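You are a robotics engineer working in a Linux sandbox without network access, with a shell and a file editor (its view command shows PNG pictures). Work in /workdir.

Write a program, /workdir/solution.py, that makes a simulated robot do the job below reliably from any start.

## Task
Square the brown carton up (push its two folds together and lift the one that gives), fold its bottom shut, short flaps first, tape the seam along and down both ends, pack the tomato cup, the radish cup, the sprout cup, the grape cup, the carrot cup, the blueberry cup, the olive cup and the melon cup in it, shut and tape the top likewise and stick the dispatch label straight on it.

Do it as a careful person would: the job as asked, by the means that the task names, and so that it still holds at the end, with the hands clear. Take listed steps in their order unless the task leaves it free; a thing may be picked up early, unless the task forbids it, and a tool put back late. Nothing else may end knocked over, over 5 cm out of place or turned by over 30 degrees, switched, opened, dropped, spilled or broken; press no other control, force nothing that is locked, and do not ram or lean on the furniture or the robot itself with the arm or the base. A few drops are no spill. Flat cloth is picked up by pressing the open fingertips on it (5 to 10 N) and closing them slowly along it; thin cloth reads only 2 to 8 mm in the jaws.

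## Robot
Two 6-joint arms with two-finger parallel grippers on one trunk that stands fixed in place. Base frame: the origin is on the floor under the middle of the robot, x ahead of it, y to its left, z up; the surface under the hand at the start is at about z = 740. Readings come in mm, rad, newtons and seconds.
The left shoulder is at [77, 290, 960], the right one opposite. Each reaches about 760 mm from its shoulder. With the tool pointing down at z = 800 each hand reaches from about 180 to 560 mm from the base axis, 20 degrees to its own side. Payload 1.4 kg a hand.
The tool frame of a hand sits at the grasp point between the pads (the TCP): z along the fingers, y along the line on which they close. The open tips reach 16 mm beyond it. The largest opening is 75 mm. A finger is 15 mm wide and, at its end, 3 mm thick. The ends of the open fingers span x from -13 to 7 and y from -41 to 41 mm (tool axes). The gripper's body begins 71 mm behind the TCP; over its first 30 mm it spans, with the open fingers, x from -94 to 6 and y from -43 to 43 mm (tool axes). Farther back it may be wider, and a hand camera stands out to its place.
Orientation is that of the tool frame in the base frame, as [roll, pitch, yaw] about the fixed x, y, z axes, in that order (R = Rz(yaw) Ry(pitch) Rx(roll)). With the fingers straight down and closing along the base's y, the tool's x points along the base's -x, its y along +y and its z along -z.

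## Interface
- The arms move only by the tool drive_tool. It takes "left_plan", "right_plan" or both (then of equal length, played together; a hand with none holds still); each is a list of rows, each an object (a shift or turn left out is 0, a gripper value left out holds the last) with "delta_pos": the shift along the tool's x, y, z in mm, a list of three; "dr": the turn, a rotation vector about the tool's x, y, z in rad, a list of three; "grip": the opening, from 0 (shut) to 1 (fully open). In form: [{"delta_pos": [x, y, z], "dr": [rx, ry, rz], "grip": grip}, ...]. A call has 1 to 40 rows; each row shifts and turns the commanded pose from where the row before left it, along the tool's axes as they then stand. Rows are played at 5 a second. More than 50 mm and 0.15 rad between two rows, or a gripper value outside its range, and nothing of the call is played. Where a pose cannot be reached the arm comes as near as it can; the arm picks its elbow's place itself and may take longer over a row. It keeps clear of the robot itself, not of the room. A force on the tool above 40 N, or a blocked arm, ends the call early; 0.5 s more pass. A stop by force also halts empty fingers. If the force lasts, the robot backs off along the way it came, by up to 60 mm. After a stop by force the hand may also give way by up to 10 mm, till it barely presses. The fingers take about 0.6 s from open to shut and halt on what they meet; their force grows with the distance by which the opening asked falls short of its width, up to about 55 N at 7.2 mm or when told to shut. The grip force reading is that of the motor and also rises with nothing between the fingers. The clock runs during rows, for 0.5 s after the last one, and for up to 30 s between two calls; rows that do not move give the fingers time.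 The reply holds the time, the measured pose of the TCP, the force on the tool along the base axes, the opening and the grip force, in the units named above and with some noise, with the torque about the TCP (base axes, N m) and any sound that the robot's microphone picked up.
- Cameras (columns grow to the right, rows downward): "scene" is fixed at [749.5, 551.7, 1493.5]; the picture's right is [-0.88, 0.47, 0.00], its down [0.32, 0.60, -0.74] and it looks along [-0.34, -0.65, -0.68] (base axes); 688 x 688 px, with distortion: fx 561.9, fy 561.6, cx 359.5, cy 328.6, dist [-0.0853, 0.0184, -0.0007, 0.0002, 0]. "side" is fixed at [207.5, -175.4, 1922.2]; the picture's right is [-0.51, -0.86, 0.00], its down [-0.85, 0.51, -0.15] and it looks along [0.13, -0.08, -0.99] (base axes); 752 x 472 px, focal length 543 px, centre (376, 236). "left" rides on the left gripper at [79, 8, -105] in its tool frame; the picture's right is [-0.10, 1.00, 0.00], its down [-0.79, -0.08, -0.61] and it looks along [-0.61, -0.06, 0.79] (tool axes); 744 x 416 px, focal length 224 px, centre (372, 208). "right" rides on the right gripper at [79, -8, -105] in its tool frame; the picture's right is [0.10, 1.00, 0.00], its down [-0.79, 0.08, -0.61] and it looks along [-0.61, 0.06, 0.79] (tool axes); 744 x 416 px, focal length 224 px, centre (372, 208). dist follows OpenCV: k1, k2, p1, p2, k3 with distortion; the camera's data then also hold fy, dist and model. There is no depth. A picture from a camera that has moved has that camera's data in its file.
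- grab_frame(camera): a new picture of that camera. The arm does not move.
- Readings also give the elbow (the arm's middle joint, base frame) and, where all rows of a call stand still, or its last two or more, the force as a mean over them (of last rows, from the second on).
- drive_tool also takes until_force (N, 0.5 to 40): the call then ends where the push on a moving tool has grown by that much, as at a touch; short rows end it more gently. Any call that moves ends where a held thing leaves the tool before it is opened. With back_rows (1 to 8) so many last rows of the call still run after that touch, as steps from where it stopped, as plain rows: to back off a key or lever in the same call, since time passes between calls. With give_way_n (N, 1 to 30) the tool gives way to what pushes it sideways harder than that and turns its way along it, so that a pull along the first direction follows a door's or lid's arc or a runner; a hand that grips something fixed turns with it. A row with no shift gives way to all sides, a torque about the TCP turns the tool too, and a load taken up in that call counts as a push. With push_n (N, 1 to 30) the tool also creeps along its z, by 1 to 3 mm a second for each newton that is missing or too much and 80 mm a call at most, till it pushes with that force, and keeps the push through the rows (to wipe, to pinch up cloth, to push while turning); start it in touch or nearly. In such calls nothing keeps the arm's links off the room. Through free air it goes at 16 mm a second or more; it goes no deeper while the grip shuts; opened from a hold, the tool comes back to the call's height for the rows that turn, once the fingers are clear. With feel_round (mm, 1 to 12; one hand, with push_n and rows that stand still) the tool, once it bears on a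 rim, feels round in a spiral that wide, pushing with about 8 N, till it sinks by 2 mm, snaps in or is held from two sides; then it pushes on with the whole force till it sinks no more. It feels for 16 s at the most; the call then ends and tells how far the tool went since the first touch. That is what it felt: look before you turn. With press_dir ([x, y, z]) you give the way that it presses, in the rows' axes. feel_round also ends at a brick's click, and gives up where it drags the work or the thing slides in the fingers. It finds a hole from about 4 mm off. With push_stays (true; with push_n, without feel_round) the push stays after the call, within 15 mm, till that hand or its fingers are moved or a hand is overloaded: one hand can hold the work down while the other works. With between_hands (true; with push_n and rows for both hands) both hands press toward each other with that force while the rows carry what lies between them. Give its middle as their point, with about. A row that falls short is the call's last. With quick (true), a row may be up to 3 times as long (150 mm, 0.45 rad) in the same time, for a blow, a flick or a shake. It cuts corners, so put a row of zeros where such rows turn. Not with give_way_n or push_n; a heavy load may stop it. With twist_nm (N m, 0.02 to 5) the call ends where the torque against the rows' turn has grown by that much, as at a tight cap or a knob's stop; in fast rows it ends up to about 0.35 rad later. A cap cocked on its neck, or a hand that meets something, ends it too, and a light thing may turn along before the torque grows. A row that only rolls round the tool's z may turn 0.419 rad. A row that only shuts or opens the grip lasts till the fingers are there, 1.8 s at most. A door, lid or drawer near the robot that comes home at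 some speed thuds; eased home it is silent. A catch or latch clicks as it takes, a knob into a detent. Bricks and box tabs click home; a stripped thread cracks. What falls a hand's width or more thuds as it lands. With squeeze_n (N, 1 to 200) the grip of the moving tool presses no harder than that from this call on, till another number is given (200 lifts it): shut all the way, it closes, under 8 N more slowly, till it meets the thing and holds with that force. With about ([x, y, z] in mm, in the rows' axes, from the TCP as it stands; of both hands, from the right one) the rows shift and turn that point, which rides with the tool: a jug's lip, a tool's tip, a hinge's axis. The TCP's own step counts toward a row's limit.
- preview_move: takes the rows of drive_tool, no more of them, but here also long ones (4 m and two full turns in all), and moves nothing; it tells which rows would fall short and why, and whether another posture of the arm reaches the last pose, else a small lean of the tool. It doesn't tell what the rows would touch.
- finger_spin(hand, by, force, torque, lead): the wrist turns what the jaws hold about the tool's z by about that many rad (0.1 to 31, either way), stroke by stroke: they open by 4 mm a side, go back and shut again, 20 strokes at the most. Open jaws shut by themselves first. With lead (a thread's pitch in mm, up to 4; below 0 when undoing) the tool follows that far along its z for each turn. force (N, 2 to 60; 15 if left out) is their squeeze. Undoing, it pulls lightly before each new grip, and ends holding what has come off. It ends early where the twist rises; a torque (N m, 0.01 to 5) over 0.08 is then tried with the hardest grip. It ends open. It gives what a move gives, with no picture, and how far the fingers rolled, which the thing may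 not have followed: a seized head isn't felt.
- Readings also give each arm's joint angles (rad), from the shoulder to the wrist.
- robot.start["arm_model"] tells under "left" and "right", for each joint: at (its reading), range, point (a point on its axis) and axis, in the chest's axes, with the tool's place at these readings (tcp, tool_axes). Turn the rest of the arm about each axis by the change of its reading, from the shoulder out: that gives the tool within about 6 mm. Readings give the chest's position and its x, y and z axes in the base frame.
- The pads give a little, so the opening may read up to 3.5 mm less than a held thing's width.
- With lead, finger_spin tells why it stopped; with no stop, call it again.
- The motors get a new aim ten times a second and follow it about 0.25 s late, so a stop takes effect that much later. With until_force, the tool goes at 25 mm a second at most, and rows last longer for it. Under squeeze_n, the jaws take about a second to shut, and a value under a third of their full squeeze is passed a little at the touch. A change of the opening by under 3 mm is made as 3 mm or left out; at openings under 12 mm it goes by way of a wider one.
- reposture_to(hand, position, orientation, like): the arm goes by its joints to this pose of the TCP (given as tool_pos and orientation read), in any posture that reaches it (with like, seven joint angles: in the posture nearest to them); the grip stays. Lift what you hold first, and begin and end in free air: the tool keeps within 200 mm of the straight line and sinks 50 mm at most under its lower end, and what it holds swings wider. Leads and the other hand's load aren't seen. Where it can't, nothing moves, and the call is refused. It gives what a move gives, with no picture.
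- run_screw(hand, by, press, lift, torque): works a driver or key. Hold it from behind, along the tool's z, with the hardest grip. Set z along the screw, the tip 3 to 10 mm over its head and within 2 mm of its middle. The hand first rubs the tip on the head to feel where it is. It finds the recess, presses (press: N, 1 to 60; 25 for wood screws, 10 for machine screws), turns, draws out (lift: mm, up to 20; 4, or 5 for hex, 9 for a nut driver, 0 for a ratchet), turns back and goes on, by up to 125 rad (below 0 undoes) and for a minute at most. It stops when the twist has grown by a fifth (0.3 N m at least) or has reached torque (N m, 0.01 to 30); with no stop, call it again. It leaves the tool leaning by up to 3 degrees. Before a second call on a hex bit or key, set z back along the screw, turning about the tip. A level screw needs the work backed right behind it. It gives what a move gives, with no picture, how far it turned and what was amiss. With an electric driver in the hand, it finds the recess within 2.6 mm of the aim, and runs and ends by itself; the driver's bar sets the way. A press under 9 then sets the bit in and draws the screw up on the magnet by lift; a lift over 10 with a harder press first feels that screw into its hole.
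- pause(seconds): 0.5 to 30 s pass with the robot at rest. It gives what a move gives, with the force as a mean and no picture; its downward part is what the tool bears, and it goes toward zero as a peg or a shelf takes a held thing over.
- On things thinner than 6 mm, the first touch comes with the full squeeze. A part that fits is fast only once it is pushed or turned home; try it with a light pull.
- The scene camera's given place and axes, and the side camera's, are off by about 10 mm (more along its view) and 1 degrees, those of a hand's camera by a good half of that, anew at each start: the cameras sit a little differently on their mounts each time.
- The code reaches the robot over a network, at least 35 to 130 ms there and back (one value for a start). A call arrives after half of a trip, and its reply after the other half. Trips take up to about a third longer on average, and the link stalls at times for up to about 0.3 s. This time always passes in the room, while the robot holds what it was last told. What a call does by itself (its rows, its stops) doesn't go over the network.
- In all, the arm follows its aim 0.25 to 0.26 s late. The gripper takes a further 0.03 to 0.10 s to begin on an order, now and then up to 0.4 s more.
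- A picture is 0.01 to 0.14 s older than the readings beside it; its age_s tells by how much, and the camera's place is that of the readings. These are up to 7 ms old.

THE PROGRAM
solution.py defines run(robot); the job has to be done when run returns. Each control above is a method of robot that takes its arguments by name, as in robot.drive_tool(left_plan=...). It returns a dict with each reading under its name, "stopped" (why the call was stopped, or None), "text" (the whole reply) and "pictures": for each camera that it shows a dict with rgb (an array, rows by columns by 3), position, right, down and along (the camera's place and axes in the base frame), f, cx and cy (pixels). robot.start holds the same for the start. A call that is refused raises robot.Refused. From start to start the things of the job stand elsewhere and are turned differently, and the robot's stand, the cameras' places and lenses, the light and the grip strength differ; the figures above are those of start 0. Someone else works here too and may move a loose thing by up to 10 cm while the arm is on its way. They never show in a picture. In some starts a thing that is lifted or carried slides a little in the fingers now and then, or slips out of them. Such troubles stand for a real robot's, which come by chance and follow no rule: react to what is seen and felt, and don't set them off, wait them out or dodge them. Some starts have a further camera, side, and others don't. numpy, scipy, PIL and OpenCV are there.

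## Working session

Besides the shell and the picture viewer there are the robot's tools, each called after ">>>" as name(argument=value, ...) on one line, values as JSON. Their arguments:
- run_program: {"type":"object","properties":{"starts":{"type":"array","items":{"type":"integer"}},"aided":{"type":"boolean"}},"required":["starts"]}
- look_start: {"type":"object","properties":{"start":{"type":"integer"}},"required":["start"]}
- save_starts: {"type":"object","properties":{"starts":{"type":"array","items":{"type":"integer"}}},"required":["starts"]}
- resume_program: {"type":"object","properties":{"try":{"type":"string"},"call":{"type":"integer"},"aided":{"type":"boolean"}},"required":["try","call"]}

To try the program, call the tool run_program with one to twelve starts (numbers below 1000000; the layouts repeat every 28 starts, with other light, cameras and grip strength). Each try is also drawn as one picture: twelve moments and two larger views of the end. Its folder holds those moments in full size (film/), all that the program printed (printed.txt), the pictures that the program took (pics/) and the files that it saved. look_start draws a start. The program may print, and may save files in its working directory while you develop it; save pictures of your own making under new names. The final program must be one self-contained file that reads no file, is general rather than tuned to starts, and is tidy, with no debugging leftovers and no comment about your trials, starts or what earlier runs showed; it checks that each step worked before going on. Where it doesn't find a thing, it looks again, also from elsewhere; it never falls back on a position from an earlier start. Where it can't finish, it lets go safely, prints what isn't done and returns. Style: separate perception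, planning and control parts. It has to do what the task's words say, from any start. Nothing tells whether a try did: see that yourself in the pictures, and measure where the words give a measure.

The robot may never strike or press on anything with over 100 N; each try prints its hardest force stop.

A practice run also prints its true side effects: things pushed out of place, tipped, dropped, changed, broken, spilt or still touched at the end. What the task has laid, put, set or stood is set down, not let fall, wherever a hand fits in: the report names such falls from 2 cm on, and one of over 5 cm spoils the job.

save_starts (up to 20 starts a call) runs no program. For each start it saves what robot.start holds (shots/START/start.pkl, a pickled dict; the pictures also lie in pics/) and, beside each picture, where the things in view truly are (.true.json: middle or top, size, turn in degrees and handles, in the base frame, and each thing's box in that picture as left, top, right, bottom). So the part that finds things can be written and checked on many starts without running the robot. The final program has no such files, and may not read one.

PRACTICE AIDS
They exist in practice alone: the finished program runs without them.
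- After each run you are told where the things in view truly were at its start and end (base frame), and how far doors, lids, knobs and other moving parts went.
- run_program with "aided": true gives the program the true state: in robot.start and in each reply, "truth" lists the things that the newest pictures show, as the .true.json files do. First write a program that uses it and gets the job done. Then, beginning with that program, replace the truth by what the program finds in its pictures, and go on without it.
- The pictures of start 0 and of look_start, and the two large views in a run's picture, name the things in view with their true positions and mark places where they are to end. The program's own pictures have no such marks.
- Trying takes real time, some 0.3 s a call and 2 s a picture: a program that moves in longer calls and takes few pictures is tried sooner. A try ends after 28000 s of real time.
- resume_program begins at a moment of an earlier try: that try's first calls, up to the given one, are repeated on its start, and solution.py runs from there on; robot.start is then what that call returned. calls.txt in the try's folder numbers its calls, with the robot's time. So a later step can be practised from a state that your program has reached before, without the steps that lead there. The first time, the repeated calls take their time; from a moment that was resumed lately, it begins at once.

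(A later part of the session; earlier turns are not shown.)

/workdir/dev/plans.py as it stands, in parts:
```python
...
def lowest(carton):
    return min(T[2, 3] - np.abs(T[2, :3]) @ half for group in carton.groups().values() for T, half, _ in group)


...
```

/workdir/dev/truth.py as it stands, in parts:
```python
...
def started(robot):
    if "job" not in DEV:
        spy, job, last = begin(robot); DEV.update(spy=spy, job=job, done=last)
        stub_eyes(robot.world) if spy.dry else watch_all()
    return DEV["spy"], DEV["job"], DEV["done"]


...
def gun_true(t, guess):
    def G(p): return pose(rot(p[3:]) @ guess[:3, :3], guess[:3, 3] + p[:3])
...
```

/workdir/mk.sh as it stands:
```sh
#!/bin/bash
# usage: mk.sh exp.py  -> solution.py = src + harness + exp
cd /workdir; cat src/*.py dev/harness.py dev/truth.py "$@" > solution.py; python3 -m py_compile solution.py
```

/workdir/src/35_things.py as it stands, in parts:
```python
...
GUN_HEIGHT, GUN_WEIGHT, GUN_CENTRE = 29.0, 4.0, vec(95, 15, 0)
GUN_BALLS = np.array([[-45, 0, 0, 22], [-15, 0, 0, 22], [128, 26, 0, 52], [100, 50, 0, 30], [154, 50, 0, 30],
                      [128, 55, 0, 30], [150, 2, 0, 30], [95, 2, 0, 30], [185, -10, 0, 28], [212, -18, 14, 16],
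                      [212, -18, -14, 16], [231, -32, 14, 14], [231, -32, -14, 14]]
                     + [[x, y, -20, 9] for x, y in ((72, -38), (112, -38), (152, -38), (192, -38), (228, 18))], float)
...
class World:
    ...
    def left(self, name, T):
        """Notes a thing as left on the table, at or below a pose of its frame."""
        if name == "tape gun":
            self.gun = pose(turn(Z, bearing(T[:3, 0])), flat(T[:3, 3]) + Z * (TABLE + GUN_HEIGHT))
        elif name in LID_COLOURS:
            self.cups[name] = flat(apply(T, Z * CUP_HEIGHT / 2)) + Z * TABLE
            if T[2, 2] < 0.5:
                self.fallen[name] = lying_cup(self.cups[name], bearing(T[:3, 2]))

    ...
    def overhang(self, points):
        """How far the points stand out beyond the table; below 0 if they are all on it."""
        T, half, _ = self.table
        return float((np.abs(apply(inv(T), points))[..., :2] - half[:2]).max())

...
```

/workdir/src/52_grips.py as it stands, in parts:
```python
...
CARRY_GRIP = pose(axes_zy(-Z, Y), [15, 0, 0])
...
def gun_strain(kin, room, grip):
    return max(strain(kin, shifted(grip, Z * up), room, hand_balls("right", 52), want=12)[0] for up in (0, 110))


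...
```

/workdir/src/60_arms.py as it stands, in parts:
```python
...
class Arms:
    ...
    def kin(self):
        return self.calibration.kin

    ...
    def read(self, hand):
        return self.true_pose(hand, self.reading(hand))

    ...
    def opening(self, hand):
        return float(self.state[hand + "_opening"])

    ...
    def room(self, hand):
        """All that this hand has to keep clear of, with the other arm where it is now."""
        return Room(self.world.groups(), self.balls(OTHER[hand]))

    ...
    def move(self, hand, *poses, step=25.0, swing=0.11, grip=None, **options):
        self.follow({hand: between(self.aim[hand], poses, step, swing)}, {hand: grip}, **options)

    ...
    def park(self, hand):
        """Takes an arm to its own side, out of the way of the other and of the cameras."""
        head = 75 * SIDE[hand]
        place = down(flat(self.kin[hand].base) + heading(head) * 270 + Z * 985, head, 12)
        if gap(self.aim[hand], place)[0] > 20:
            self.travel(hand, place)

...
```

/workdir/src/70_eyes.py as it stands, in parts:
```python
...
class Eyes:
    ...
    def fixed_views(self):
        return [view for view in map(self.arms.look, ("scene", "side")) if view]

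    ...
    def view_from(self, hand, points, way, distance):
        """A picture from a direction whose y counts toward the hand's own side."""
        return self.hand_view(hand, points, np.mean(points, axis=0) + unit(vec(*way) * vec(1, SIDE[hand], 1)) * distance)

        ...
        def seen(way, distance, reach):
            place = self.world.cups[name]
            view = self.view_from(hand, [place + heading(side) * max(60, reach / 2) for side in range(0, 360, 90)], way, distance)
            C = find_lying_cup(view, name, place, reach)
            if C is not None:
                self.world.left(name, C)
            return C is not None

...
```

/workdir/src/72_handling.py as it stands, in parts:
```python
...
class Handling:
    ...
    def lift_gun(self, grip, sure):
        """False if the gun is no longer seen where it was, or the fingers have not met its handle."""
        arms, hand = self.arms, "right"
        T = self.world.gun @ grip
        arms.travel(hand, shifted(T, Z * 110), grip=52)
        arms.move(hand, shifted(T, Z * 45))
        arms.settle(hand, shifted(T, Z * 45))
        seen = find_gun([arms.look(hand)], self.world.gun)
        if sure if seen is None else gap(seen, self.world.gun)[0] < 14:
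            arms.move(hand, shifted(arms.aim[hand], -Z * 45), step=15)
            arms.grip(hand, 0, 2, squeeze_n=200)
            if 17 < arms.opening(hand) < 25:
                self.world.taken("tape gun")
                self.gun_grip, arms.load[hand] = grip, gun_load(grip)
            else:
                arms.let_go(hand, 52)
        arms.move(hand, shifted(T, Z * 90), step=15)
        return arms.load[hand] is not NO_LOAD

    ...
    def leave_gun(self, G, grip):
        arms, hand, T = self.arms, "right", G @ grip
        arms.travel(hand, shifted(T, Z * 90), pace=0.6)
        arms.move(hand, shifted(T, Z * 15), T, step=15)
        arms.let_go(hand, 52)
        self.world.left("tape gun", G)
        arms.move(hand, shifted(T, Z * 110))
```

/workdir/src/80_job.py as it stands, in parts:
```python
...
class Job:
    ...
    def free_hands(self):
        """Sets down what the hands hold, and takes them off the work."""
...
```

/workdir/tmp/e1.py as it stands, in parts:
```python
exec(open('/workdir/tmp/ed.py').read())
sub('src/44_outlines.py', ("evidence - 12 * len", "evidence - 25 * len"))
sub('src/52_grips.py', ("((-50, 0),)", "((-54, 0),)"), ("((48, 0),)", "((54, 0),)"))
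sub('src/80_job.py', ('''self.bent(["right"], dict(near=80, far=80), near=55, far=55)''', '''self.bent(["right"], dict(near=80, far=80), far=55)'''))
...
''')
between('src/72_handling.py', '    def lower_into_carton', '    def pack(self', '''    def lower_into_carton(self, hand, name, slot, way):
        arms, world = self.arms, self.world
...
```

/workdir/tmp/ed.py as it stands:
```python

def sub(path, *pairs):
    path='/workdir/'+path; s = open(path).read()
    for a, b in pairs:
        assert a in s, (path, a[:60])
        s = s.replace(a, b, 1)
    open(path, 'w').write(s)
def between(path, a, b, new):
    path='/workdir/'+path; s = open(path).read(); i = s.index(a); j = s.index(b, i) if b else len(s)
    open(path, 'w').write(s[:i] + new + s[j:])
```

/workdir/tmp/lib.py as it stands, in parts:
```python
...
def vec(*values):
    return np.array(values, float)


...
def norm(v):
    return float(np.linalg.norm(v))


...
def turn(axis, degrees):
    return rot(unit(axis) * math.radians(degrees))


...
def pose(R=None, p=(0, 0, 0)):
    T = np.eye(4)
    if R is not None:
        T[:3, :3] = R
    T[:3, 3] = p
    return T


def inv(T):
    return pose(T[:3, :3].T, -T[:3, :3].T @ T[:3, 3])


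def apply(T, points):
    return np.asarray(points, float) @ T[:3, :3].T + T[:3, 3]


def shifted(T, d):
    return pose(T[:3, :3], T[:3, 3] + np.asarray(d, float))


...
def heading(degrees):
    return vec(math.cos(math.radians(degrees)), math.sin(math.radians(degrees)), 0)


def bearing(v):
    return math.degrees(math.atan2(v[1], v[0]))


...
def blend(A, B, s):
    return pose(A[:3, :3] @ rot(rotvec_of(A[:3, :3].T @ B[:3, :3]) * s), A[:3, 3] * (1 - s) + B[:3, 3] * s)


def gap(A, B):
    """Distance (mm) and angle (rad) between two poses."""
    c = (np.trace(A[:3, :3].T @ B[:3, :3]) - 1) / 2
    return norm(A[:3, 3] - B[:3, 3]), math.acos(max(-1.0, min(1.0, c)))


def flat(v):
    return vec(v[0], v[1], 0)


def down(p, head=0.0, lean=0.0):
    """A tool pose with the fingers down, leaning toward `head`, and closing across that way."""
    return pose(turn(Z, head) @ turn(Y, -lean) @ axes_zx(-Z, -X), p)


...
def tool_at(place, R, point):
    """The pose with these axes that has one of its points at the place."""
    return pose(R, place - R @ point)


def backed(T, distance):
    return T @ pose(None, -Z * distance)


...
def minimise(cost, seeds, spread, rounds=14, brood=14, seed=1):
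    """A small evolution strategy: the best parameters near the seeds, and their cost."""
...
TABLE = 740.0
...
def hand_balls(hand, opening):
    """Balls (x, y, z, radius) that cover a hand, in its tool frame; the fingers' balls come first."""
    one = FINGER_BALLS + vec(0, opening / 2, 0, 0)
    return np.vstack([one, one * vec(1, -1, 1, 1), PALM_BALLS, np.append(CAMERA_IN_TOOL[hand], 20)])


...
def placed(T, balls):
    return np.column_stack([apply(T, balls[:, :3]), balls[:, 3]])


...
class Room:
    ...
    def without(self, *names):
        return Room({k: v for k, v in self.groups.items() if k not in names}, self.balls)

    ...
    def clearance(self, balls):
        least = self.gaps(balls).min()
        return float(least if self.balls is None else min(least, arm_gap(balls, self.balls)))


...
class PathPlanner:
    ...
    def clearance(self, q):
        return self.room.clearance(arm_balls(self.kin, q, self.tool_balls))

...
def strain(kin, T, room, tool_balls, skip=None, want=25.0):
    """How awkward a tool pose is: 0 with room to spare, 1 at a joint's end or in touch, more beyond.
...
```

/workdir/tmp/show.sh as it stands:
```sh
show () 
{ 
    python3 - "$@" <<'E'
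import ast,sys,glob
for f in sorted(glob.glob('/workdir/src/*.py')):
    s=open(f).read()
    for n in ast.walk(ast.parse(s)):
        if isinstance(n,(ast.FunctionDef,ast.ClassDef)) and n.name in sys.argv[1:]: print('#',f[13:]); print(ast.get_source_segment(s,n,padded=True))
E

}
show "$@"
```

View /workdir/tmp/m.png

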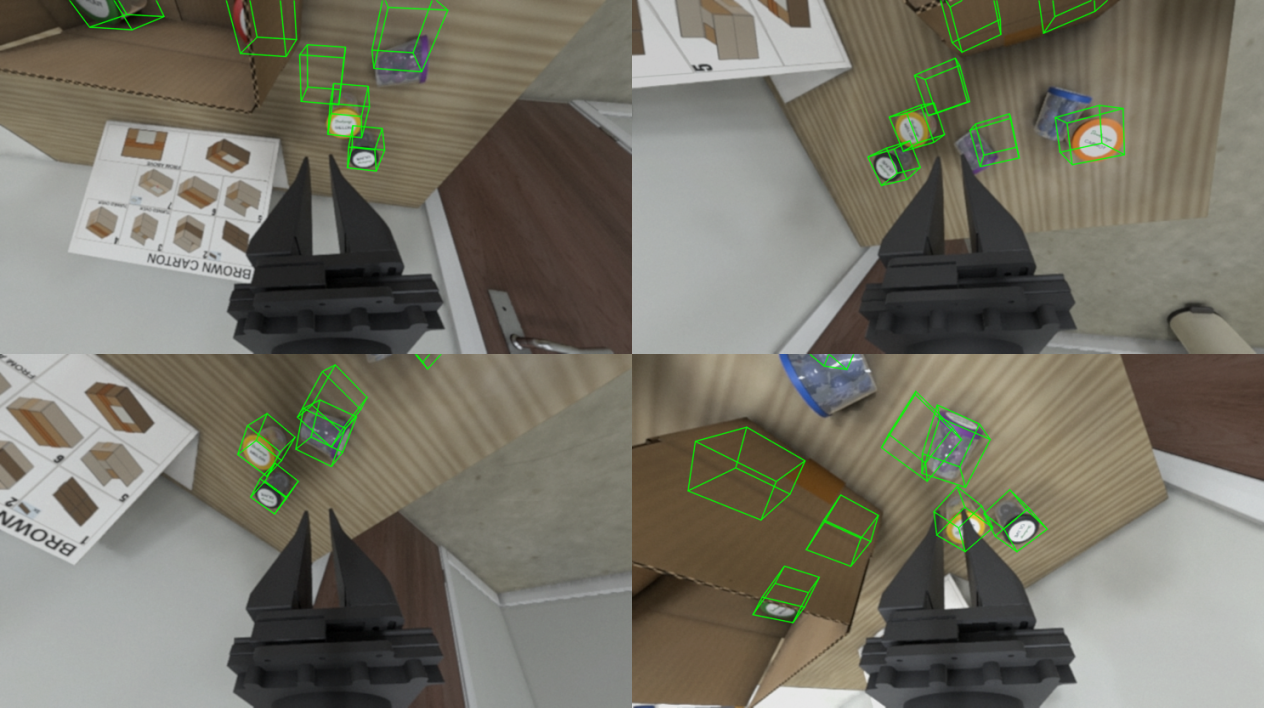

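```bash
cd /workdir; cat src/44_outlines.py | sed -n 1,140p; sed -n '1,/^def find_gun/p' src/46_finding.py | grep -v '^$' | head -75; grep -n "^ROLLER\|^HUB\|ROLLER_RADIUS =" src/*.py; bash tmp/show.sh gun_shapes red_parts gun_strain plan_gun_rest gun_space tape_cover
```

```text
# ------------------------------------------------------------- the materials

def cardboard(view):
    red = view.hues()[..., 0]
    return ramp(red, 0.015, 0.085) * ramp(red, 0.62, 0.5)


def wood(view):
    red, blue = np.moveaxis(view.hues(), -1, 0)
    return ramp(red, -0.07, -0.03) * ramp(blue, 0.13, 0.07)


def red_plastic(view):
    red, blue = np.moveaxis(view.hues(), -1, 0)
    return ramp(red, 0.08, 0.4) * ramp(blue, -0.05, 0.1)


def brown_tape(view):
    red, blue = np.moveaxis(view.hues(), -1, 0)
    return ramp(red, 0.2, 0.28) * ramp(blue, -0.15, -0.25)


def white_paper(view):
    return ramp(view.rgb.min(2), 70, 130) * ramp(view.hues()[..., 1], 0.08, 0.2)


def dark_plastic(view):
    return ramp(view.rgb.max(2), 100, 65) * ramp(view.hues()[..., 1], 0.08, 0.2)


# ------------------------------------------------- fitting boxes to the pictures

def first_hits(eye, points, shapes):
    """For the rays from an eye through points: how far off the first box is, and the normal of that face."""
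    axes, halves = np.array([T[:3, :3] for T, _, _ in shapes]), np.array([half for _, half, _ in shapes])[:, None]
    start = np.einsum("sj,sjk->sk", eye - np.array([T[:3, 3] for T, _, _ in shapes]), axes)[:, None]
    way = (points - eye) / np.linalg.norm(points - eye, axis=1, keepdims=True) @ axes + 1e-9
    near, far = (-np.sign(way) * halves - start) / way, (np.sign(way) * halves - start) / way
    depths = np.where((near.max(2) < far.min(2)) & (near.max(2) > 0), near.max(2), 1e4)
    first = depths.argmin(0)
    return depths.min(0), axes[first, :, near[first, np.arange(len(points))].argmax(1)]


def edge_points(shapes):
    """Points along the longer edges of boxes, and the ways that the edges run there."""
    points, ways = [], []
    for T, half, _ in shapes:
        for axis in np.flatnonzero(half > 8):
            steps = np.linspace(-1, 1, 2 * max(2, int(half[axis] / 7)) + 1)[1::2]
            local = np.array([np.insert(corner, axis, 0) for corner in itertools.product((-1.0, 1.0), repeat=2)])
            points.append(apply(T, (local[:, None] + steps[:, None] * np.eye(3)[axis]).reshape(-1, 3) * half))
            ways.append(np.tile(T[:3, axis], (len(points[-1]), 1)))
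    return np.vstack(points), np.vstack(ways)


class Outline:
    """The edges of some boxes that a picture shows, and how much it looks like an edge beside each of them."""

    def __init__(self, view, material):
        self.view = view
        self.images = np.dstack([material(view), np.log(view.rgb.sum(2) + 20)]).astype(np.float32)

    def trace(self, shapes, points, ways, offsets):
        """Gives the points that count, their outward normals, which are on the rim, and at the offsets how much it
        looks like such an edge, and like any edge."""
        view = self.view
        rays = points - view.eye
        distances, across = np.linalg.norm(rays, axis=1), np.cross(ways, rays)
        slants = np.linalg.norm(across, axis=1)
        keep = np.flatnonzero(view.shows(points, 4) & (slants > 0.3 * distances))
        keep = keep[first_hits(view.eye, points[keep], [(T, half - 0.4, r) for T, half, r in shapes])[0] > distances[keep] - 2]
        points, ways, across = points[keep], ways[keep], across[keep] / slants[keep, None]
        depths, normals = zip(*[first_hits(view.eye, points + across * off, shapes) for off in (-5, -0.8, 0.8, 5)])
        hit = np.array(depths) < 1e4
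        ahead, behind = hit[1] & ~hit[2] & ~hit[3], hit[2] & ~hit[1] & ~hit[0]
        inner = hit[0] & hit[3] & ((np.abs((normals[0] * normals[3]).sum(1)) < 0.9) | (np.abs(depths[0] - depths[3]) > 40))
        across[behind] *= -1
        rim, counts = ahead | behind, ahead | behind | inner
        if not counts.any():
            return keep[counts], across[counts], rim[counts], np.zeros((0, len(offsets), 2))
        lines = points[counts, None] + across[counts, None] * offsets[:, None]
        pixels = [view.project(lines + ways[counts, None] * off) for off in (-4, -2, 0, 2, 4)]
        profiles = np.mean([view.at(p, self.images) for p in pixels], axis=0)
        blur = max(1.5, 1.2 * np.median(distances[keep]) / view.focal[0])
        slopes = gaussian_filter1d(profiles, 0.6 * blur / (offsets[1] - offsets[0]), axis=1, order=1) * 2.5 * blur / (offsets[1] - offsets[0])
        stuff, light = np.clip(-slopes[..., 0], 0, 1), ramp(np.abs(slopes[..., 1]), 0.06, 0.6)
        looks = np.where(rim[counts, None], stuff * (0.7 + 0.3 * light) + 0.08 * light, 0.4 * light)
        return keep[counts], across[counts], rim[counts], np.dstack([looks, np.maximum(looks, 0.4 * light)]) * view.inside(pixels[2])[..., None]


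def fit_shapes(outlines, model, spread, reaches=(36, 20, 10, 7)):
    """Finds the parameters, near 0, with which a model's boxes match the pictures. Also gives the share of the rim
    that was found, and by how much the edges found outweigh those missed. Each picture may be a little off as a whole."""
    size = len(spread)
    spread = np.concatenate([spread] + [[outline.view.doubt] * 2 for outline in outlines])
    x = np.zeros(len(spread))
    for reach in reaches:
        shapes, offsets, before = model(x[:size]), np.linspace(-reach - 5, reach + 5, 61), x
        points, ways = edge_points(shapes)
        moves = np.array([edge_points(model(x[:size] + 0.1 * e))[0] - points for e in np.eye(size)]) / 0.1
        J, rims, looks = [], [], []
        for k, outline in enumerate(outlines):
            keep, normals, rim, look = outline.trace(shapes, points, ways, offsets)
            rows = np.zeros((len(keep), len(x)))
            rows[:, :size] = np.einsum("pnk,nk->np", moves[:, keep], normals)
            rows[:, size + 2 * k:size + 2 * k + 2] = normals @ outline.view.T[:3, :2]
            J, rims, looks = J + [rows], rims + [rim], looks + [look]
        J, rims, looks = np.vstack(J), np.concatenate(rims), np.vstack(looks)
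        base = J[:, :size] @ before[:size]
        for scale in np.geomspace(reach / 2, max(1.5, reach / 5), 8):
            near = np.exp(-0.5 * ((offsets - (J @ x - base)[:, None]) / scale) ** 2) * looks[..., 0] ** 2
            best = near.max(1)
            targets = base + near @ offsets / (near.sum(1) + 1e-9)
            weights = best / (best + 0.1) / max(4.0, scale) ** 2
            x = np.linalg.solve(J.T * weights @ J + np.diag(spread ** -2.0), J.T @ (weights * targets))
    found, edgy = (looks * (np.abs(offsets - (J @ x - base)[:, None]) < 3)[..., None]).max(1, initial=0).T
    edgy = ramp(edgy, 0.03, 0.25)
    return x[:size], float(((found > 0.25) & rims).sum() / (rims.sum() + 5)), float(np.where(rims, 3 * edgy - 3, edgy - 0.4).sum())


def nudged(T, x):
    """A pose, shifted over the table by x[0] and x[1] and turned by x[2]."""
    return pose(turn(Z, x[2]) @ T[:3, :3], T[:3, 3] + vec(x[0], x[1], 0))


def fit_carton(views, *beliefs):
    """The carton as the pictures show it, near the belief that fits best, and the share of its rim that was found.
    The first belief has the benefit of the doubt."""
    outlines, fits = [Outline(view, cardboard) for view in views], []
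    for belief in beliefs:
        def carton(x, belief=belief):
            return belief.but(nudged(belief.T, x), belief.skew + x[3]).set_down().but(
                **{side: belief.upper[side] + change for side, change in zip(SIDES, x[4:])})

        flaps = [12.0 if 10 < belief.upper[side] < 85 else 3.0 for side in SIDES]
        x, share, evidence = fit_shapes(outlines, lambda x: carton(x).shapes(), vec(25, 25, 6, 10 if belief.skew > 5 else 0.3, *flaps))
        fits.append((evidence - 25 * len(fits[:1]), carton(x), share))
    return max(fits, key=lambda fit: fit[0])[1:]
# ------------------------------------------------- finding things on the table
class Plan:
    """How much the points of a level plane look like a material, as the median of the pictures that show them."""
    STEP = 4.0
    def __init__(self, views, material, height, low=(-200, -1000), high=(1100, 1000)):
        self.grid = plane_grid(low, high, self.STEP, height)
        layers = []
        for view in views:
            shown = view.shows(self.grid[::3, ::3]) & (view.grain(self.grid[::3, ::3]) < 7)
            shown = shown.repeat(3, 0).repeat(3, 1)[:self.grid.shape[0], :self.grid.shape[1]]
            layers.append(np.where(shown, view.at(view.project(self.grid), material(view).astype(np.float32)), 2))
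        layers = np.sort(layers, axis=0)
        count = (layers < 2).sum(0)
        middle = np.take_along_axis(layers, np.array([np.maximum(count - 1, 0) // 2, count // 2]), 0).mean(0)
        self.seen, self.values = count > 0, np.where(count > 0, middle, 0).astype(np.float32)
    def means(self, region, yaw, reach):
        """The mean over a region (a test of x and y), for each place that its origin could have."""
        steps = np.arange(-(reach // self.STEP), reach // self.STEP + 1) * self.STEP
        x, y = np.meshgrid(steps, steps, indexing="ij")
        kernel = region(x * cosd(yaw) + y * sind(yaw), y * cosd(yaw) - x * sind(yaw)).astype(np.float32)
        return cv2.filter2D(self.values, -1, kernel / kernel.sum(), borderType=cv2.BORDER_CONSTANT)
    def over(self, table, margin):
        T, half, _ = table
        return (np.abs((self.grid - T[:3, 3]) @ T[:3, :2]) < half[:2] - margin).all(-1)
    def best(self, score, yaws):
        """The pose with the highest score, and that score."""
        yaw, scores = max(((yaw, score(yaw)) for yaw in yaws), key=lambda pair: pair[1].max())
        return pose(turn(Z, yaw), self.grid[np.unravel_index(scores.argmax(), scores.shape)]), float(scores.max())
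def oblong(half_x, half_y, middle=(0, 0), hollow=0.0):
    """The test for a rectangle, or for a band of that width around it."""
    def test(x, y):
        out = np.maximum(np.abs(x - middle[0]) - half_x, np.abs(y - middle[1]) - half_y)
        return (out > 4) & (out < 4 + hollow) if hollow else out < 0
    return test
def around(guess):
    """The part of the table to search for a thing that is known to be near a pose, or anywhere."""
    return () if guess is None else (guess[:2, 3] - 330, guess[:2, 3] + 330)
def find_flat_carton(views):
    half = HALF_LENGTH + HALF_WIDTH, HALF_HEIGHT + FLAP
    plan = Plan(views, cardboard, TABLE + 8)
    T, score = plan.best(lambda yaw: plan.means(oblong(*half), yaw, 260) - plan.means(oblong(*half, hollow=30), yaw, 300),
                         range(-175, -5, 5))
    carton, share = fit_carton(views, lying_carton(flat(T[:3, 3]) + Z * TABLE - T[:3, 0] * half[0], T[:3, 0], 2))
    return carton if score > 0.5 and share > 0.6 else None
def find_gun(views, guess=None):
src/35_things.py:11:HUB, ROLLER, ROLLER_RADIUS = vec(129.5, 27.5, 24), vec(231, -32, 0), 14.5
# 35_things.py
def gun_shapes(G):
    return [box(G, [60, 12, 20]), drum(G @ pose(None, [128, 26, 2]), 55, 30), drum(G @ pose(None, ROLLER), 15, 28),
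            box(G @ pose(turn(Z, -55), [197, 0, 0]), [55, 16, 28]), box(G @ pose(None, [150, -10, -27]), [85, 35, 2])]
# 35_things.py
def red_parts(G):
    """The gun's handle, and its hub as a twelve-sided plate."""
    hub = [box(G @ pose(turn(Z, way), HUB), [34.7, 9.3, 0.5]) for way in range(0, 180, 30)]
    return [box(G @ pose(None, [5, 0, -1.5]), [64.5, 10.4, 15.3])] + hub
# 46_finding.py
def tape_cover(views, carton):
    """The shares of the seam, and of the top 30 mm of the right wall, that are seen to be under tape."""
    top, end = HALF_HEIGHT + BOARD / 2, HALF_LENGTH + BOARD
    stretches = [(Z, [[x, 0, top] for x in range(-105, 116, 10)]), (X, [[end, 0, top - down] for down in range(10, 31, 5)])]
    covers = []
    for normal, line in stretches:
        points = apply(carton.T, np.array(line)[:, None] + Y * vec(-8, 0, 8)[:, None]).reshape(-1, 3)
        facing = [view for view in views if unit(view.eye - points.mean(0)) @ carton.T[:3, :3] @ normal > 0.25]
        looks = median_look(facing, brown_tape, points) if facing else np.full(1, np.nan)
        covers.append(np.mean(looks[~np.isnan(looks)] > 0.4) if np.isnan(looks).mean() < 0.6 else np.nan)
    return np.array(covers)
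# 52_grips.py
def gun_strain(kin, room, grip):
    return max(strain(kin, shifted(grip, Z * up), room, hand_balls("right", 52), want=12)[0] for up in (0, 110))
# 52_grips.py
def gun_space(G):
    """Balls round the lying gun and the hand that takes it, with room to spare."""
    balls = [placed(G, GUN_BALLS)] + [placed(G @ grip, hand_balls("right", 52)) for grip in (CARRY_GRIP, TAPING_GRIP)]
    return np.vstack(balls) + vec(0, 0, 0, 10)
# 52_grips.py
def plan_gun_rest(kin, world, keep_out):
    """A place for the lying gun where the hand can leave it and take it again the other way round. Cups can give way."""
    room = Room(world.groups()).without("gun", *world.cups)
    things, cups = room.without("table").plus(work=keep_out), Room({"cups": list(map(cup_shape, world.cups.values()))})

    def gun_at_rest(p):
        return pose(turn(Z, p[2]), [p[0], p[1], TABLE + GUN_HEIGHT])

    def trouble(p):
        G = gun_at_rest(p)
        values = [gun_strain(kin, room, G @ grip) for grip in (CARRY_GRIP, TAPING_GRIP)]
        values += [1 - things.clearance(placed(G, GUN_BALLS)) / 30,
                   1 + world.overhang(apply(G, [[40, 0, 0], [128, 26, 0], [200, -10, 0]])) / 40]
        return max(0.2, *values) + 0.2 * ramp(cups.clearance(gun_space(G)), 14, -10) + norm(p[:2] - home[:2]) / 3000

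    home = world.gun[:3, 3]
    seeds = [(home[0] + x, home[1] + y, bearing(home + vec(x, y, 0) - kin.base) + yaw)
             for x in (-110, -40, 30, 100) for y in (-270, -200, -130, -60, 10) for yaw in (-110, -80, 80, 100)]
    return gun_at_rest(minimise(trouble, seeds, (30, 30, 12), rounds=24)[0])
```

```bash
cd /workdir; bash tmp/show.sh down tool_at backed blend minimise corners placed plan_view | grep -v '^# \|^$'; python3 - <<'E'
exec(open('/workdir/tmp/ed.py').read())
sub('src/35_things.py',('''def gun_shapes(G):''','''def lying_gun(place, way, side=0):
    """The frame of a gun that lies on its plate (side 0), on its roll's rim (1) or on its hub (2)."""
    rise, height = ((0, GUN_HEIGHT), (21, 32), (0, 27))[side]
    return pose(turn(Z, way) @ turn(Y, -rise) @ turn(X, -90 * side), flat(place) + Z * (TABLE + height))


def gun_side(G):
    return 1 - int(round(G[2, 2]))


def gun_shapes(G):'''),
("self.gun = pose(turn(Z, bearing(T[:3, 0])), flat(T[:3, 3]) + Z * (TABLE + GUN_HEIGHT))","self.gun = lying_gun(T[:3, 3], bearing(T[:3, 0]))"))
sub('src/52_grips.py',('''def gun_space(G):''','''def plan_gun_roll(kin, world, room, G, side):
    """How to roll the lying gun over to its next side: the strain, the grip, and the pose in which to let it go."""
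    fingers, things = hand_balls("right", 52), room.without("table")

    def grip_at(p):
        return inv(G) @ tool_at(apply(G, X * 30), down(G[:3, 3], bearing(G[:3, 0]) + 180 * round(p[4]), p[3])[:3, :3], np.zeros(3))

    def tipping(p):
        T = blend(*[lying_gun(vec(p[0], p[1], 0), p[2], k) for k in (gun_side(G), side)], 0.76)
        return shifted(T, Z * (TABLE + 3 - min(lowest(shape) for shape in gun_shapes(T))))

    def trouble(p):
        grip, fallen = grip_at(p), lying_gun(vec(p[0], p[1], 0), p[2], side)
        T = tipping(p) @ grip
        values = [gun_strain(kin, room, G @ grip), *[strain(kin, way, room, fingers, want=12)[0] for way in (T, backed(T, 70), shifted(T, Z * 90))],
                  1 - things.clearance(placed(fallen, GUN_BALLS)) / 50, 1 + world.overhang(apply(fallen, GUN_BALLS[:, :3])) / 50,
                  gun_strain(kin, room, lying_gun(vec(p[0], p[1], 0), p[2]) @ CARRY_GRIP) if side == 0 else 0]
        return max(0.2, *values) + abs(p[3]) / 300

    seeds = [(*(kin.base + heading(aside) * far)[:2], way, lean, flip)
             for aside in (-40, -20, 0) for far in (330, 410) for way in range(0, 360, 30) for lean in (-20, 20) for flip in (0, 1)]
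    p, value = minimise(trouble, seeds, (30, 30, 12, 10, 0), rounds=20)
    return value, grip_at(p), tipping(p)


def gun_space(G):'''))
sub('src/72_handling.py',("if 17 < arms.opening(hand) < 25:","if 17 < arms.opening(hand) < 34:"),
("""        arms.move(hand, shifted(T, Z * 110))""","""        arms.move(hand, backed(T, 70))
        arms.move(hand, shifted(backed(T, 70), Z * 40))"""))
E
grep -n "def drum\|def box\|def lowest" -A3 src/*.py | head -20
```

```text
def blend(A, B, s):
    return pose(A[:3, :3] @ rot(rotvec_of(A[:3, :3].T @ B[:3, :3]) * s), A[:3, 3] * (1 - s) + B[:3, 3] * s)
def down(p, head=0.0, lean=0.0):
    """A tool pose with the fingers down, leaning toward `head`, and closing across that way."""
    return pose(turn(Z, head) @ turn(Y, -lean) @ axes_zx(-Z, -X), p)
def tool_at(place, R, point):
    """The pose with these axes that has one of its points at the place."""
    return pose(R, place - R @ point)
def backed(T, distance):
    return T @ pose(None, -Z * distance)
def minimise(cost, seeds, spread, rounds=14, brood=14, seed=1):
    """A small evolution strategy: the best parameters near the seeds, and their cost."""
    random = np.random.default_rng(seed)
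    spread = np.asarray(spread, float)
    pool = sorted(((cost(np.asarray(s, float)), k, np.asarray(s, float)) for k, s in enumerate(seeds)))
    for k in range(rounds):
        parents = pool[:max(1, 4 - 4 * k // rounds)]
        scale = 0.85 ** (k * 14 / rounds)
        for j in range(brood):
            child = parents[j % len(parents)][2] + random.normal(0, 1, len(spread)) * spread * scale
            pool.append((cost(child), len(seeds) + k * brood + j, child))
        pool = sorted(pool)[:4]
    return pool[0][2], pool[0][0]
def placed(T, balls):
    return np.column_stack([apply(T, balls[:, :3]), balls[:, 3]])
def corners(shapes):
    return np.vstack([apply(T, half * np.array(list(itertools.product((-1, 1), repeat=3)))) for T, half, _ in shapes])
def plan_view(kin, hand, room, tool_balls, points, eye, near=None, seed=1):
    """A tool pose from which the hand's camera, about at `eye`, has the points in the free part of its picture."""
    points, mount = np.atleast_2d(points), camera_mount(hand)
    span = norm(eye - points.mean(0))
    def cost(q):
        balls = arm_balls(kin, q, tool_balls)
        camera = kin.forward(q) @ mount
        local = apply(inv(camera), points)
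        u, v = (local[:, :2] / np.maximum(local[:, 2:], 20)).T
        outside = max(0, np.abs(u).max() - 1.3) + max(0, v.max() + 0.1) + max(0, -0.8 - v.min())
        tight = max(0, 1 - kin.margin(q) / 0.25) + 2 * max(0, 1 - room.clearance(balls) / 45)
        away = 0 if near is None else 0.04 * norm(q - near)
        return 3 * outside + 2 * tight + norm(camera[:3, 3] - eye) / span + 0.1 * abs(u.mean()) + away
    seeds = [kin.q0] + ([] if near is None else [near])
    look = unit(points.mean(0) - eye)
    for roll in range(0, 360, 30):
        R = turn(look, roll) @ axes_zx(look, cross(look, vec(0.3, 0.5, 0.8))) @ turn(X, -25)
        q = kin.inverse(pose(R, eye) @ inv(mount))
        if q is not None:
            seeds.append(np.clip(q, kin.low + 0.2, kin.high - 0.2))
    q, _ = minimise(cost, seeds, [0.2] * 6, rounds=30, seed=seed)
    return kin.forward(q)
src/30_body.py:23:def box(T, half):
src/30_body.py-24-    return T, np.asarray(half, float), False
src/30_body.py-25-
src/30_body.py-26-
src/30_body.py:27:def drum(T, radius, half_height):
src/30_body.py-28-    return T, vec(radius, radius, half_height), True
src/30_body.py-29-
src/30_body.py-30-
```

```bash
cd /workdir; python3 - <<'E'
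exec(open('/workdir/tmp/ed.py').read())
sub('src/30_body.py',('''    return T, vec(radius, radius, half_height), True
''','''    return T, vec(radius, radius, half_height), True


def lowest(shape):
    T, half, is_round = shape
    drops = np.abs(T[2, :3]) * half
    return T[2, 3] - (norm(drops[:2]) if is_round else drops[:2].sum()) - drops[2]
'''))
E
cat > dev/x11.py <<'E'


def true_gun(job, views, guess):
    t = seen(views).get("red tape gun")
    if t is None: return None
    fits = []
    for side in (0, 1, 2, -1):
        G0 = pose(turn(Z, t["yaw"]) @ turn(X, -90 * side), t["handles"][0]); G = gun_true(t, G0)
        fits.append((norm(apply(G, [93.2, 17.5, 0]) - t["centre"]) + abs(math.degrees(math.acos(G[2, 2])) - t["tilt"]) + 5 * gap(G, G0)[1], side, G))
    return min(fits, key=lambda f: f[0])[2]


def pictures(job):
    w = job.world
    pts = apply(w.gun, [[-60, 0, 0], [130, 65, 20], [165, 0, 20]])
    vs = [job.eyes.view_from("right", pts, way, d) for way, d in (((-0.25, 0, 1), 290), ((-0.3, 0.4, 0.85), 380), ((-0.1, -0.2, 1), 450))] + job.eyes.fixed_views()
    G = true_gun(job, vs, w.gun); print(job.arms.robot.calls, "gun", G[:3, 3].round(), "x", G[:3, 0].round(2), "y", G[:3, 1].round(2), "z", G[:3, 2].round(2)); w.gun = G
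    return G


def run(robot):
    spy, job, last = started(robot)
    a, w, h = job.arms, job.world, job.handling
    job.free_hands(); a.park("left")
    w.gun = lying_gun(vec(453, -560, 0), 105, 1)
    globals()["find_gun"] = lambda views, guess=None: guess
    for side in (0, 1, 2, 1, 0):
        G = pictures(job)
        v, grip, goal = plan_gun_roll(a.kin["right"], w, a.room("right").without("gun"), G, side)
        print("roll to", side, "strain %.2f" % v, goal[:3, 3].round())
        try:
            if h.lift_gun(grip, False): h.leave_gun(goal, grip)
        except Trouble as e: print(e); job.free_hands()
    pictures(job)
E
./mk.sh dev/x11.py
```

```text
(no output)
```

>>> resume_program(try="118_start299", call=306, aided=true)

```text
start 299: the program ran to its end; ended at 635 s after 52 calls; force stops 0; side effects: cup gun is still touched; picture: runs/121_start299/film.png
truly, at the start (base frame, mm): brown carton middle [485.0, -85.0, 742.0], turned -90.0 degrees; tomato cup middle [602.0, 113.0, 770.0], turned -149.0 degrees; brown carton inside top [443.0, -85.0, 828.0], turned -90.0 degrees; radish cup middle [377.0, -674.0, 770.0], turned -130.0 degrees; sprout cup middle [460.0, 218.0, 770.0], turned 165.0 degrees; grape cup middle [488.0, 302.0, 770.0], turned -94.0 degrees; carrot cup middle [642.0, 240.0, 770.0], turned 48.0 degrees; blueberry cup middle [493.0, 108.0, 770.0], turned 110.0 degrees; olive cup middle [704.0, -5.0, 770.0], turned -159.0 degrees; melon cup middle [549.0, 203.0, 770.0], turned -158.0 degrees; dispatch label middle [560.0, -625.0, 815.0], turned -90.0 degrees; brown carton back bottom flap middle [394.0, -255.0, 752.0], turned to 0.0 degrees (shut 90.0, open 0.0); brown carton front bottom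 flap middle [394.0, -85.0, 742.0], turned to 0.0 degrees (shut 90.0, open 0.0); brown carton back wall middle [485.0, -255.0, 752.0], turned to 178.0 degrees (shut 90.0, open 0.0); brown carton left bottom flap middle [398.0, -45.0, 749.0], turned to 0.0 degrees (shut 90.0, open 0.0); brown carton left wall middle [485.0, -45.0, 749.0], turned to 2.0 degrees (shut 90.0, open 0.0)
truly, at the end (base frame, mm): brown carton middle [335.0, -67.0, 874.0], turned -91.0 degrees; tomato cup middle [422.0, 376.0, 770.0], turned -118.0 degrees; radish cup middle [377.0, -674.0, 770.0], turned -130.0 degrees; sprout cup middle [623.0, 376.0, 770.0], turned 156.0 degrees; grape cup middle [488.0, 302.0, 770.0], turned -94.0 degrees; carrot cup middle [642.0, 240.0, 770.0], turned 48.0 degrees; blueberry cup middle [375.0, 276.0, 770.0], turned 130.0 degrees; olive cup middle [704.0, -5.0, 770.0], turned -159.0 degrees; melon cup middle [574.0, 301.0, 770.0], turned -147.0 degrees; dispatch label middle [560.0, -625.0, 815.0], turned -90.0 degrees; red tape gun middle [361.0, -340.0, 1369.0], turned -77.0 degrees
truly, parts that move: brown carton back bottom flap turns from 90 (shut) to 0 (open) degrees: 0 at the start, 0 to 89.4 on the way, 52.5 at the end; brown carton front bottom flap turns from 90 (shut) to 0 (open) degrees: 0 at the start, 0 to 53.4 on the way, 53.4 at the end; brown carton back wall turns from 90 (shut) to 0 (open) degrees: 178 at the start, 87.9 to 178 on the way, 91.9 at the end; brown carton left bottom flap turns from 90 (shut) to 0 (open) degrees: 0 at the start, 0 to 94.8 on the way, 94.7 at the end; brown carton left wall turns from 90 (shut) to 0 (open) degrees: 2 at the start, 2 to 92.1 on the way, 88.1 at the end; brown carton right wall turns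 from 90 (shut) to 0 (open) degrees: 88.1 at the start, 88.1 to 88.1 on the way, 88.1 at the end; brown carton right bottom flap turns from 90 (shut) to 0 (open) degrees: 92.9 at the start, 92.9 to 92.9 on the way, 92.9 at the end; brown carton right top flap turns from 90 (shut) to 0 (open) degrees: -0 at the start, -0 to -0 on the way, -0 at the end
resumed at 306 off 21.3
317 gun [ 469. -351. 1087.] x [-0.5 -0.8  0.3] y [ 0.7 -0.6 -0.4] z [0.5 0.  0.9]
roll to 0 strain 8.47 [ 314. -499.  772.]
a pose is out of the right arm's reach
330 gun [ 382. -265. 1318.] x [ 0.2 -0.9  0.3] y [0.5 0.3 0.8] z [-0.8 -0.   0.5]
roll to 1 strain 9.06 [ 382. -535.  791.]
a pose is out of the right arm's reach
337 gun [ 351. -257. 1333.] x [ 0.2 -0.9  0.2] y [0.5 0.3 0.8] z [-0.8 -0.   0.6]
roll to 2 strain 9.04 [ 350. -511.  822.]
a pose is out of the right arm's reach
344 gun [ 345. -257. 1334.] x [ 0.2 -0.9  0.2] y [0.5 0.3 0.8] z [-0.8 -0.   0.6]
roll to 1 strain 9.04 [ 353. -435.  791.]
a pose is out of the right arm's reach
351 gun [ 337. -258. 1332.] x [ 0.2 -0.9  0.2] y [0.5 0.3 0.8] z [-0.8 -0.   0.6]
roll to 0 strain 9.01 [ 314. -499.  772.]
a pose is out of the right arm's reach
358 gun [ 332. -257. 1332.] x [ 0.2 -0.9  0.2] y [0.5 0.3 0.8] z [-0.8 -0.   0.6]
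```

```bash
cd /workdir; ls runs/121_start299/film runs/121_start299/pics | head -30 | tr '\n' ' '; python3 - <<'E'
import cv2,glob,numpy as np
fs=sorted(glob.glob('/workdir/runs/121_start299/pics/*.png'))
S=[f for f in fs if 'scene' in f]; R=[f for f in fs if 'right' in f]
a=[cv2.resize(cv2.imread(f),(416,416)) for f in (S[-7],S[-6],S[-1])]
cv2.imwrite('/workdir/tmp/m.png',np.hstack(a))
E
head -12 runs/121_start299/trace.txt | cut -c1-150;  sed -n '296,312p' runs/118_start299/calls.txt | tr '\n' ' '; sed -n '296,312p' runs/121_start299/calls.txt| tr '\n' ' '
```

```text
runs/121_start299/film: 00_560s.png 01_594s.png 02_594s.png 03_604s.png 04_616s.png 05_622s.png 06_622s.png 07_626s.png 08_630s.png 09_635s.png 10_635s.png 11_635s.png  runs/121_start299/pics: 349_side.json 349_side.png 353_right.json 353_right.png 356_right.json 356_right.png 359_right.json 359_right.png 360_scene.json 360_scene.png 361_side.json 361_side.png 366_right.json 366_right.png 369_right.json 307 593.8 park:2167        L[129 561 985] e[0 0 0] a1 F[ 0  0 -1] o34.2 
308 597.8 hand_view:2236   R[ 416 -439  951] e[ 2  7 -3] a3 F[-7  1 -6] o21.8 
309 597.8 look right rw=88 rbf=92 rtf=0 ([335.0, -67.0, 874.0], -91.0, 90)
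310 599.9 hand_view:2236   R[ 400 -601 1022] e[-3  8 -5] a2 F[-4  4 -8] o21.8 
311 600.7 anchor right
312 600.7 look right rw=88 ([335.0, -67.0, 874.0], -91.0, 90)
313 603.2 hand_view:2236   R[ 449 -380 1094] e[  1   9 -10] a4 F[-1  0 -7] o21.8 
314 604.0 anchor right
315 604.0 look right rw=88 rbf=92 bbf=52 fbf=53 ([335.0, -67.0, 874.0], -91.0, 90)
316 604.0 look scene rw=88 rbf=92 bbf=52 fbf=53 ([335.0, -67.0, 874.0], -91.0, 90)
317 604.0 look side rw=88 rbf=92 bbf=52 fbf=53 ([335.0, -67.0, 874.0], -91.0, 90)
      ?? lift_gun:2598 right [ 455. -376. 1206.] unreachable: a pose is out of the right arm's reach
296 572.2 s drive_tool 297 573.3 s drive_tool 298 579.1 s drive_tool 299 580.9 s drive_tool 300 582.3 s drive_tool 301 583.1 s reposture_to 302 583.2 s grab_frame 303 588.4 s drive_tool 304 588.5 s grab_frame 305 588.5 s grab_frame 306 588.6 s grab_frame 307 595.5 s drive_tool 308 595.5 s grab_frame 309 601.1 s drive_tool 310 601.2 s grab_frame 311 601.3 s grab_frame 312 601.4 s grab_frame 296 572.3 s drive_tool 297 573.3 s drive_tool 298 579.0 s drive_tool 299 580.8 s drive_tool 300 582.3 s drive_tool 301 583.2 s reposture_to 302 583.3 s grab_frame 303 588.5 s drive_tool 304 588.6 s grab_frame 305 588.6 s grab_frame 306 588.7 s grab_frame 307 593.8 s drive_tool 308 597.8 s drive_tool 309 597.9 s grab_frame 310 599.9 s drive_tool 311 600.7 s reposture_to 312 600.8 s grab_frame Traceback (most recent call last):
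  File "<stdin>", line 4, in <module>
IndexError: list index out of range
```

View /workdir/tmp/m.png

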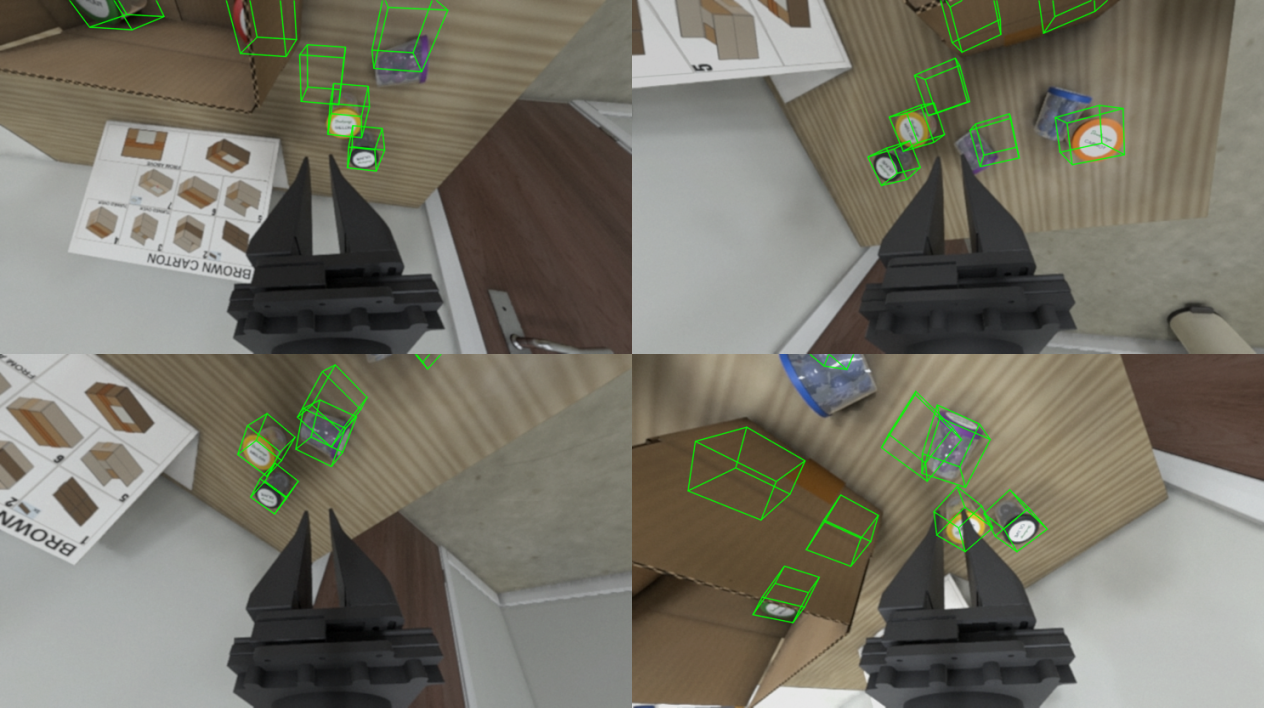

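```bash
cd /workdir; python3 - <<'E'
exec(open('/workdir/tmp/ed.py').read())
sub('dev/x11.py',("    w.gun = lying_gun(vec(453, -560, 0), 105, 1)\n",""),("for side in (0, 1, 2, 1, 0):","for side in (1, 2, 1, 0):"),("job.free_hands(); a.park","a.park"))
E
./mk.sh dev/x11.py
```

```text
(no output)
```

>>> resume_program(try="118_start302", call=77, aided=true)

```text
start 302: the program ran to its end; ended at 313 s after 80 calls; force stops 0; side effects: none; picture: runs/122_start302/film.png
truly, at the start (base frame, mm): brown carton middle [393.0, 63.0, 742.0], turned -86.0 degrees; tomato cup middle [442.0, 456.0, 770.0], turned 161.0 degrees; brown carton inside top [351.0, 60.0, 828.0], turned -86.0 degrees; radish cup middle [458.0, -539.0, 770.0], turned -125.0 degrees; sprout cup middle [308.0, 353.0, 770.0], turned -139.0 degrees; grape cup middle [743.0, 318.0, 770.0], turned -127.0 degrees; carrot cup middle [571.0, 315.0, 770.0], turned -84.0 degrees; blueberry cup middle [494.0, 286.0, 770.0], turned -88.0 degrees; olive cup middle [412.0, 361.0, 770.0], turned -63.0 degrees; melon cup middle [525.0, 440.0, 770.0], turned -104.0 degrees; dispatch label middle [584.0, -497.0, 815.0], turned -110.0 degrees; brown carton back bottom flap middle [314.0, -113.0, 752.0], turned to 0.0 degrees (shut 90.0, open 0.0); brown carton front bottom flap middle [302.0, 57.0, 742.0], turned to 0.0 degrees (shut 90.0, open 0.0); brown carton left bottom flap middle [303.0, 97.0, 749.0], turned to 0.0 degrees (shut 90.0, open 0.0); brown carton right bottom flap middle [321.0, -153.0, 745.0], turned to -0.0 degrees (shut 90.0, open 0.0); brown carton back wall middle [406.0, -106.0, 752.0], turned to 178.0 degrees (shut 90.0, open 0.0)
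truly, at the end (base frame, mm): brown carton middle [393.0, 63.0, 742.0], turned -86.0 degrees; tomato cup middle [442.0, 456.0, 770.0], turned 161.0 degrees; brown carton inside top [351.0, 60.0, 828.0], turned -86.0 degrees; radish cup middle [458.0, -539.0, 770.0], turned -125.0 degrees; sprout cup middle [308.0, 353.0, 770.0], turned -139.0 degrees; grape cup middle [743.0, 318.0, 770.0], turned -127.0 degrees; carrot cup middle [571.0, 315.0, 770.0], turned -84.0 degrees; blueberry cup middle [494.0, 286.0, 770.0], turned -88.0 degrees; olive cup middle [412.0, 361.0, 770.0], turned -63.0 degrees; melon cup middle [525.0, 440.0, 770.0], turned -104.0 degrees; dispatch label middle [584.0, -497.0, 815.0], turned -110.0 degrees; red tape gun middle [400.0, -375.0, 769.0], turned 29.0 degrees; brown carton right bottom flap middle [321.0, -153.0, 745.0], turned to -0.0 degrees (shut 90.0, open 0.0); brown carton back wall middle [406.0, -106.0, 752.0], turned to 178.0 degrees (shut 90.0, open 0.0); brown carton back bottom flap middle [314.0, -113.0, 752.0], turned to 0.0 degrees (shut 90.0, open 0.0); brown carton back top flap middle [497.0, -100.0, 752.0], turned to 0.0 degrees (shut 90.0, open 0.0)
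truly, parts that move: brown carton back bottom flap turns from 90 (shut) to 0 (open) degrees: 0 at the start, 0 to 0 on the way, 0 at the end; brown carton front bottom flap turns from 90 (shut) to 0 (open) degrees: 0 at the start, 0 to 0 on the way, 0 at the end; brown carton left bottom flap turns from 90 (shut) to 0 (open) degrees: 0 at the start, 0 to 0 on the way, 0 at the end; brown carton right bottom flap turns from 90 (shut) to 0 (open) degrees: -0 at the start, -0 to -0 on the way, -0 at the end; brown carton back wall turns from 90 (shut) to 0 (open) degrees: 178 at the start, 178 to 178 on the way, 178 at the end; brown carton left wall turns from 90 (shut) to 0 (open) degrees: 2 at the start, 2 to 2 on the way, 2 at the end; brown carton left top flap turns from 90 (shut) to 0 (open) degrees: 0 at the start, 0 to 0 on the way, 0 at the end; brown carton front top flap turns from 90 (shut) to 0 (open) degrees: 0 at the start, 0 to 0 on the way, 0 at the end
resumed at 77 off 1.1
85 gun [ 335. -510.  769.] x [0.8 0.6 0. ] y [-0.6  0.8 -0. ] z [-0.  0.  1.]
roll to 1 strain 0.20 [ 407. -400.  791.]
106 gun [ 435. -447.  769.] x [1.  0.3 0. ] y [-0.3  1.  -0. ] z [-0. -0.  1.]
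roll to 2 strain 7.67 [ 325. -389.  822.]
a pose is out of the right arm's reach
114 gun [ 435. -447.  769.] x [1.  0.3 0. ] y [-0.3  1.  -0. ] z [-0. -0.  1.]
roll to 1 strain 0.24 [ 410. -378.  791.]
136 gun [ 432. -446.  769.] x [0.9 0.3 0. ] y [-0.3  0.9 -0. ] z [-0.  0.  1.]
roll to 0 strain 0.23 [ 331. -434.  772.]
157 gun [ 326. -435.  769.] x [ 0.9  0.5 -0. ] y [-0.5  0.9  0. ] z [ 0. -0.  1.]
```

```bash
cd /workdir; python3 - <<'E'
exec(open('/workdir/tmp/ed.py').read())
sub('src/52_grips.py',("""        T = blend(*[lying_gun(vec(p[0], p[1], 0), p[2], k) for k in (gun_side(G), side)], 0.76)
""","""        T = blend(*[lying_gun(vec(p[0], p[1], 0), p[2], k) for k in (gun_side(G), side)], 1 if side == 1 else 0.7)
        T = T @ pose(turn(Z, -15 if side == 1 else 0))
"""))
sub('dev/x11.py',("        try:\n","        if v > 1.2: break\n        try:\n"))
E
./mk.sh dev/x11.py
```

```text
(no output)
```

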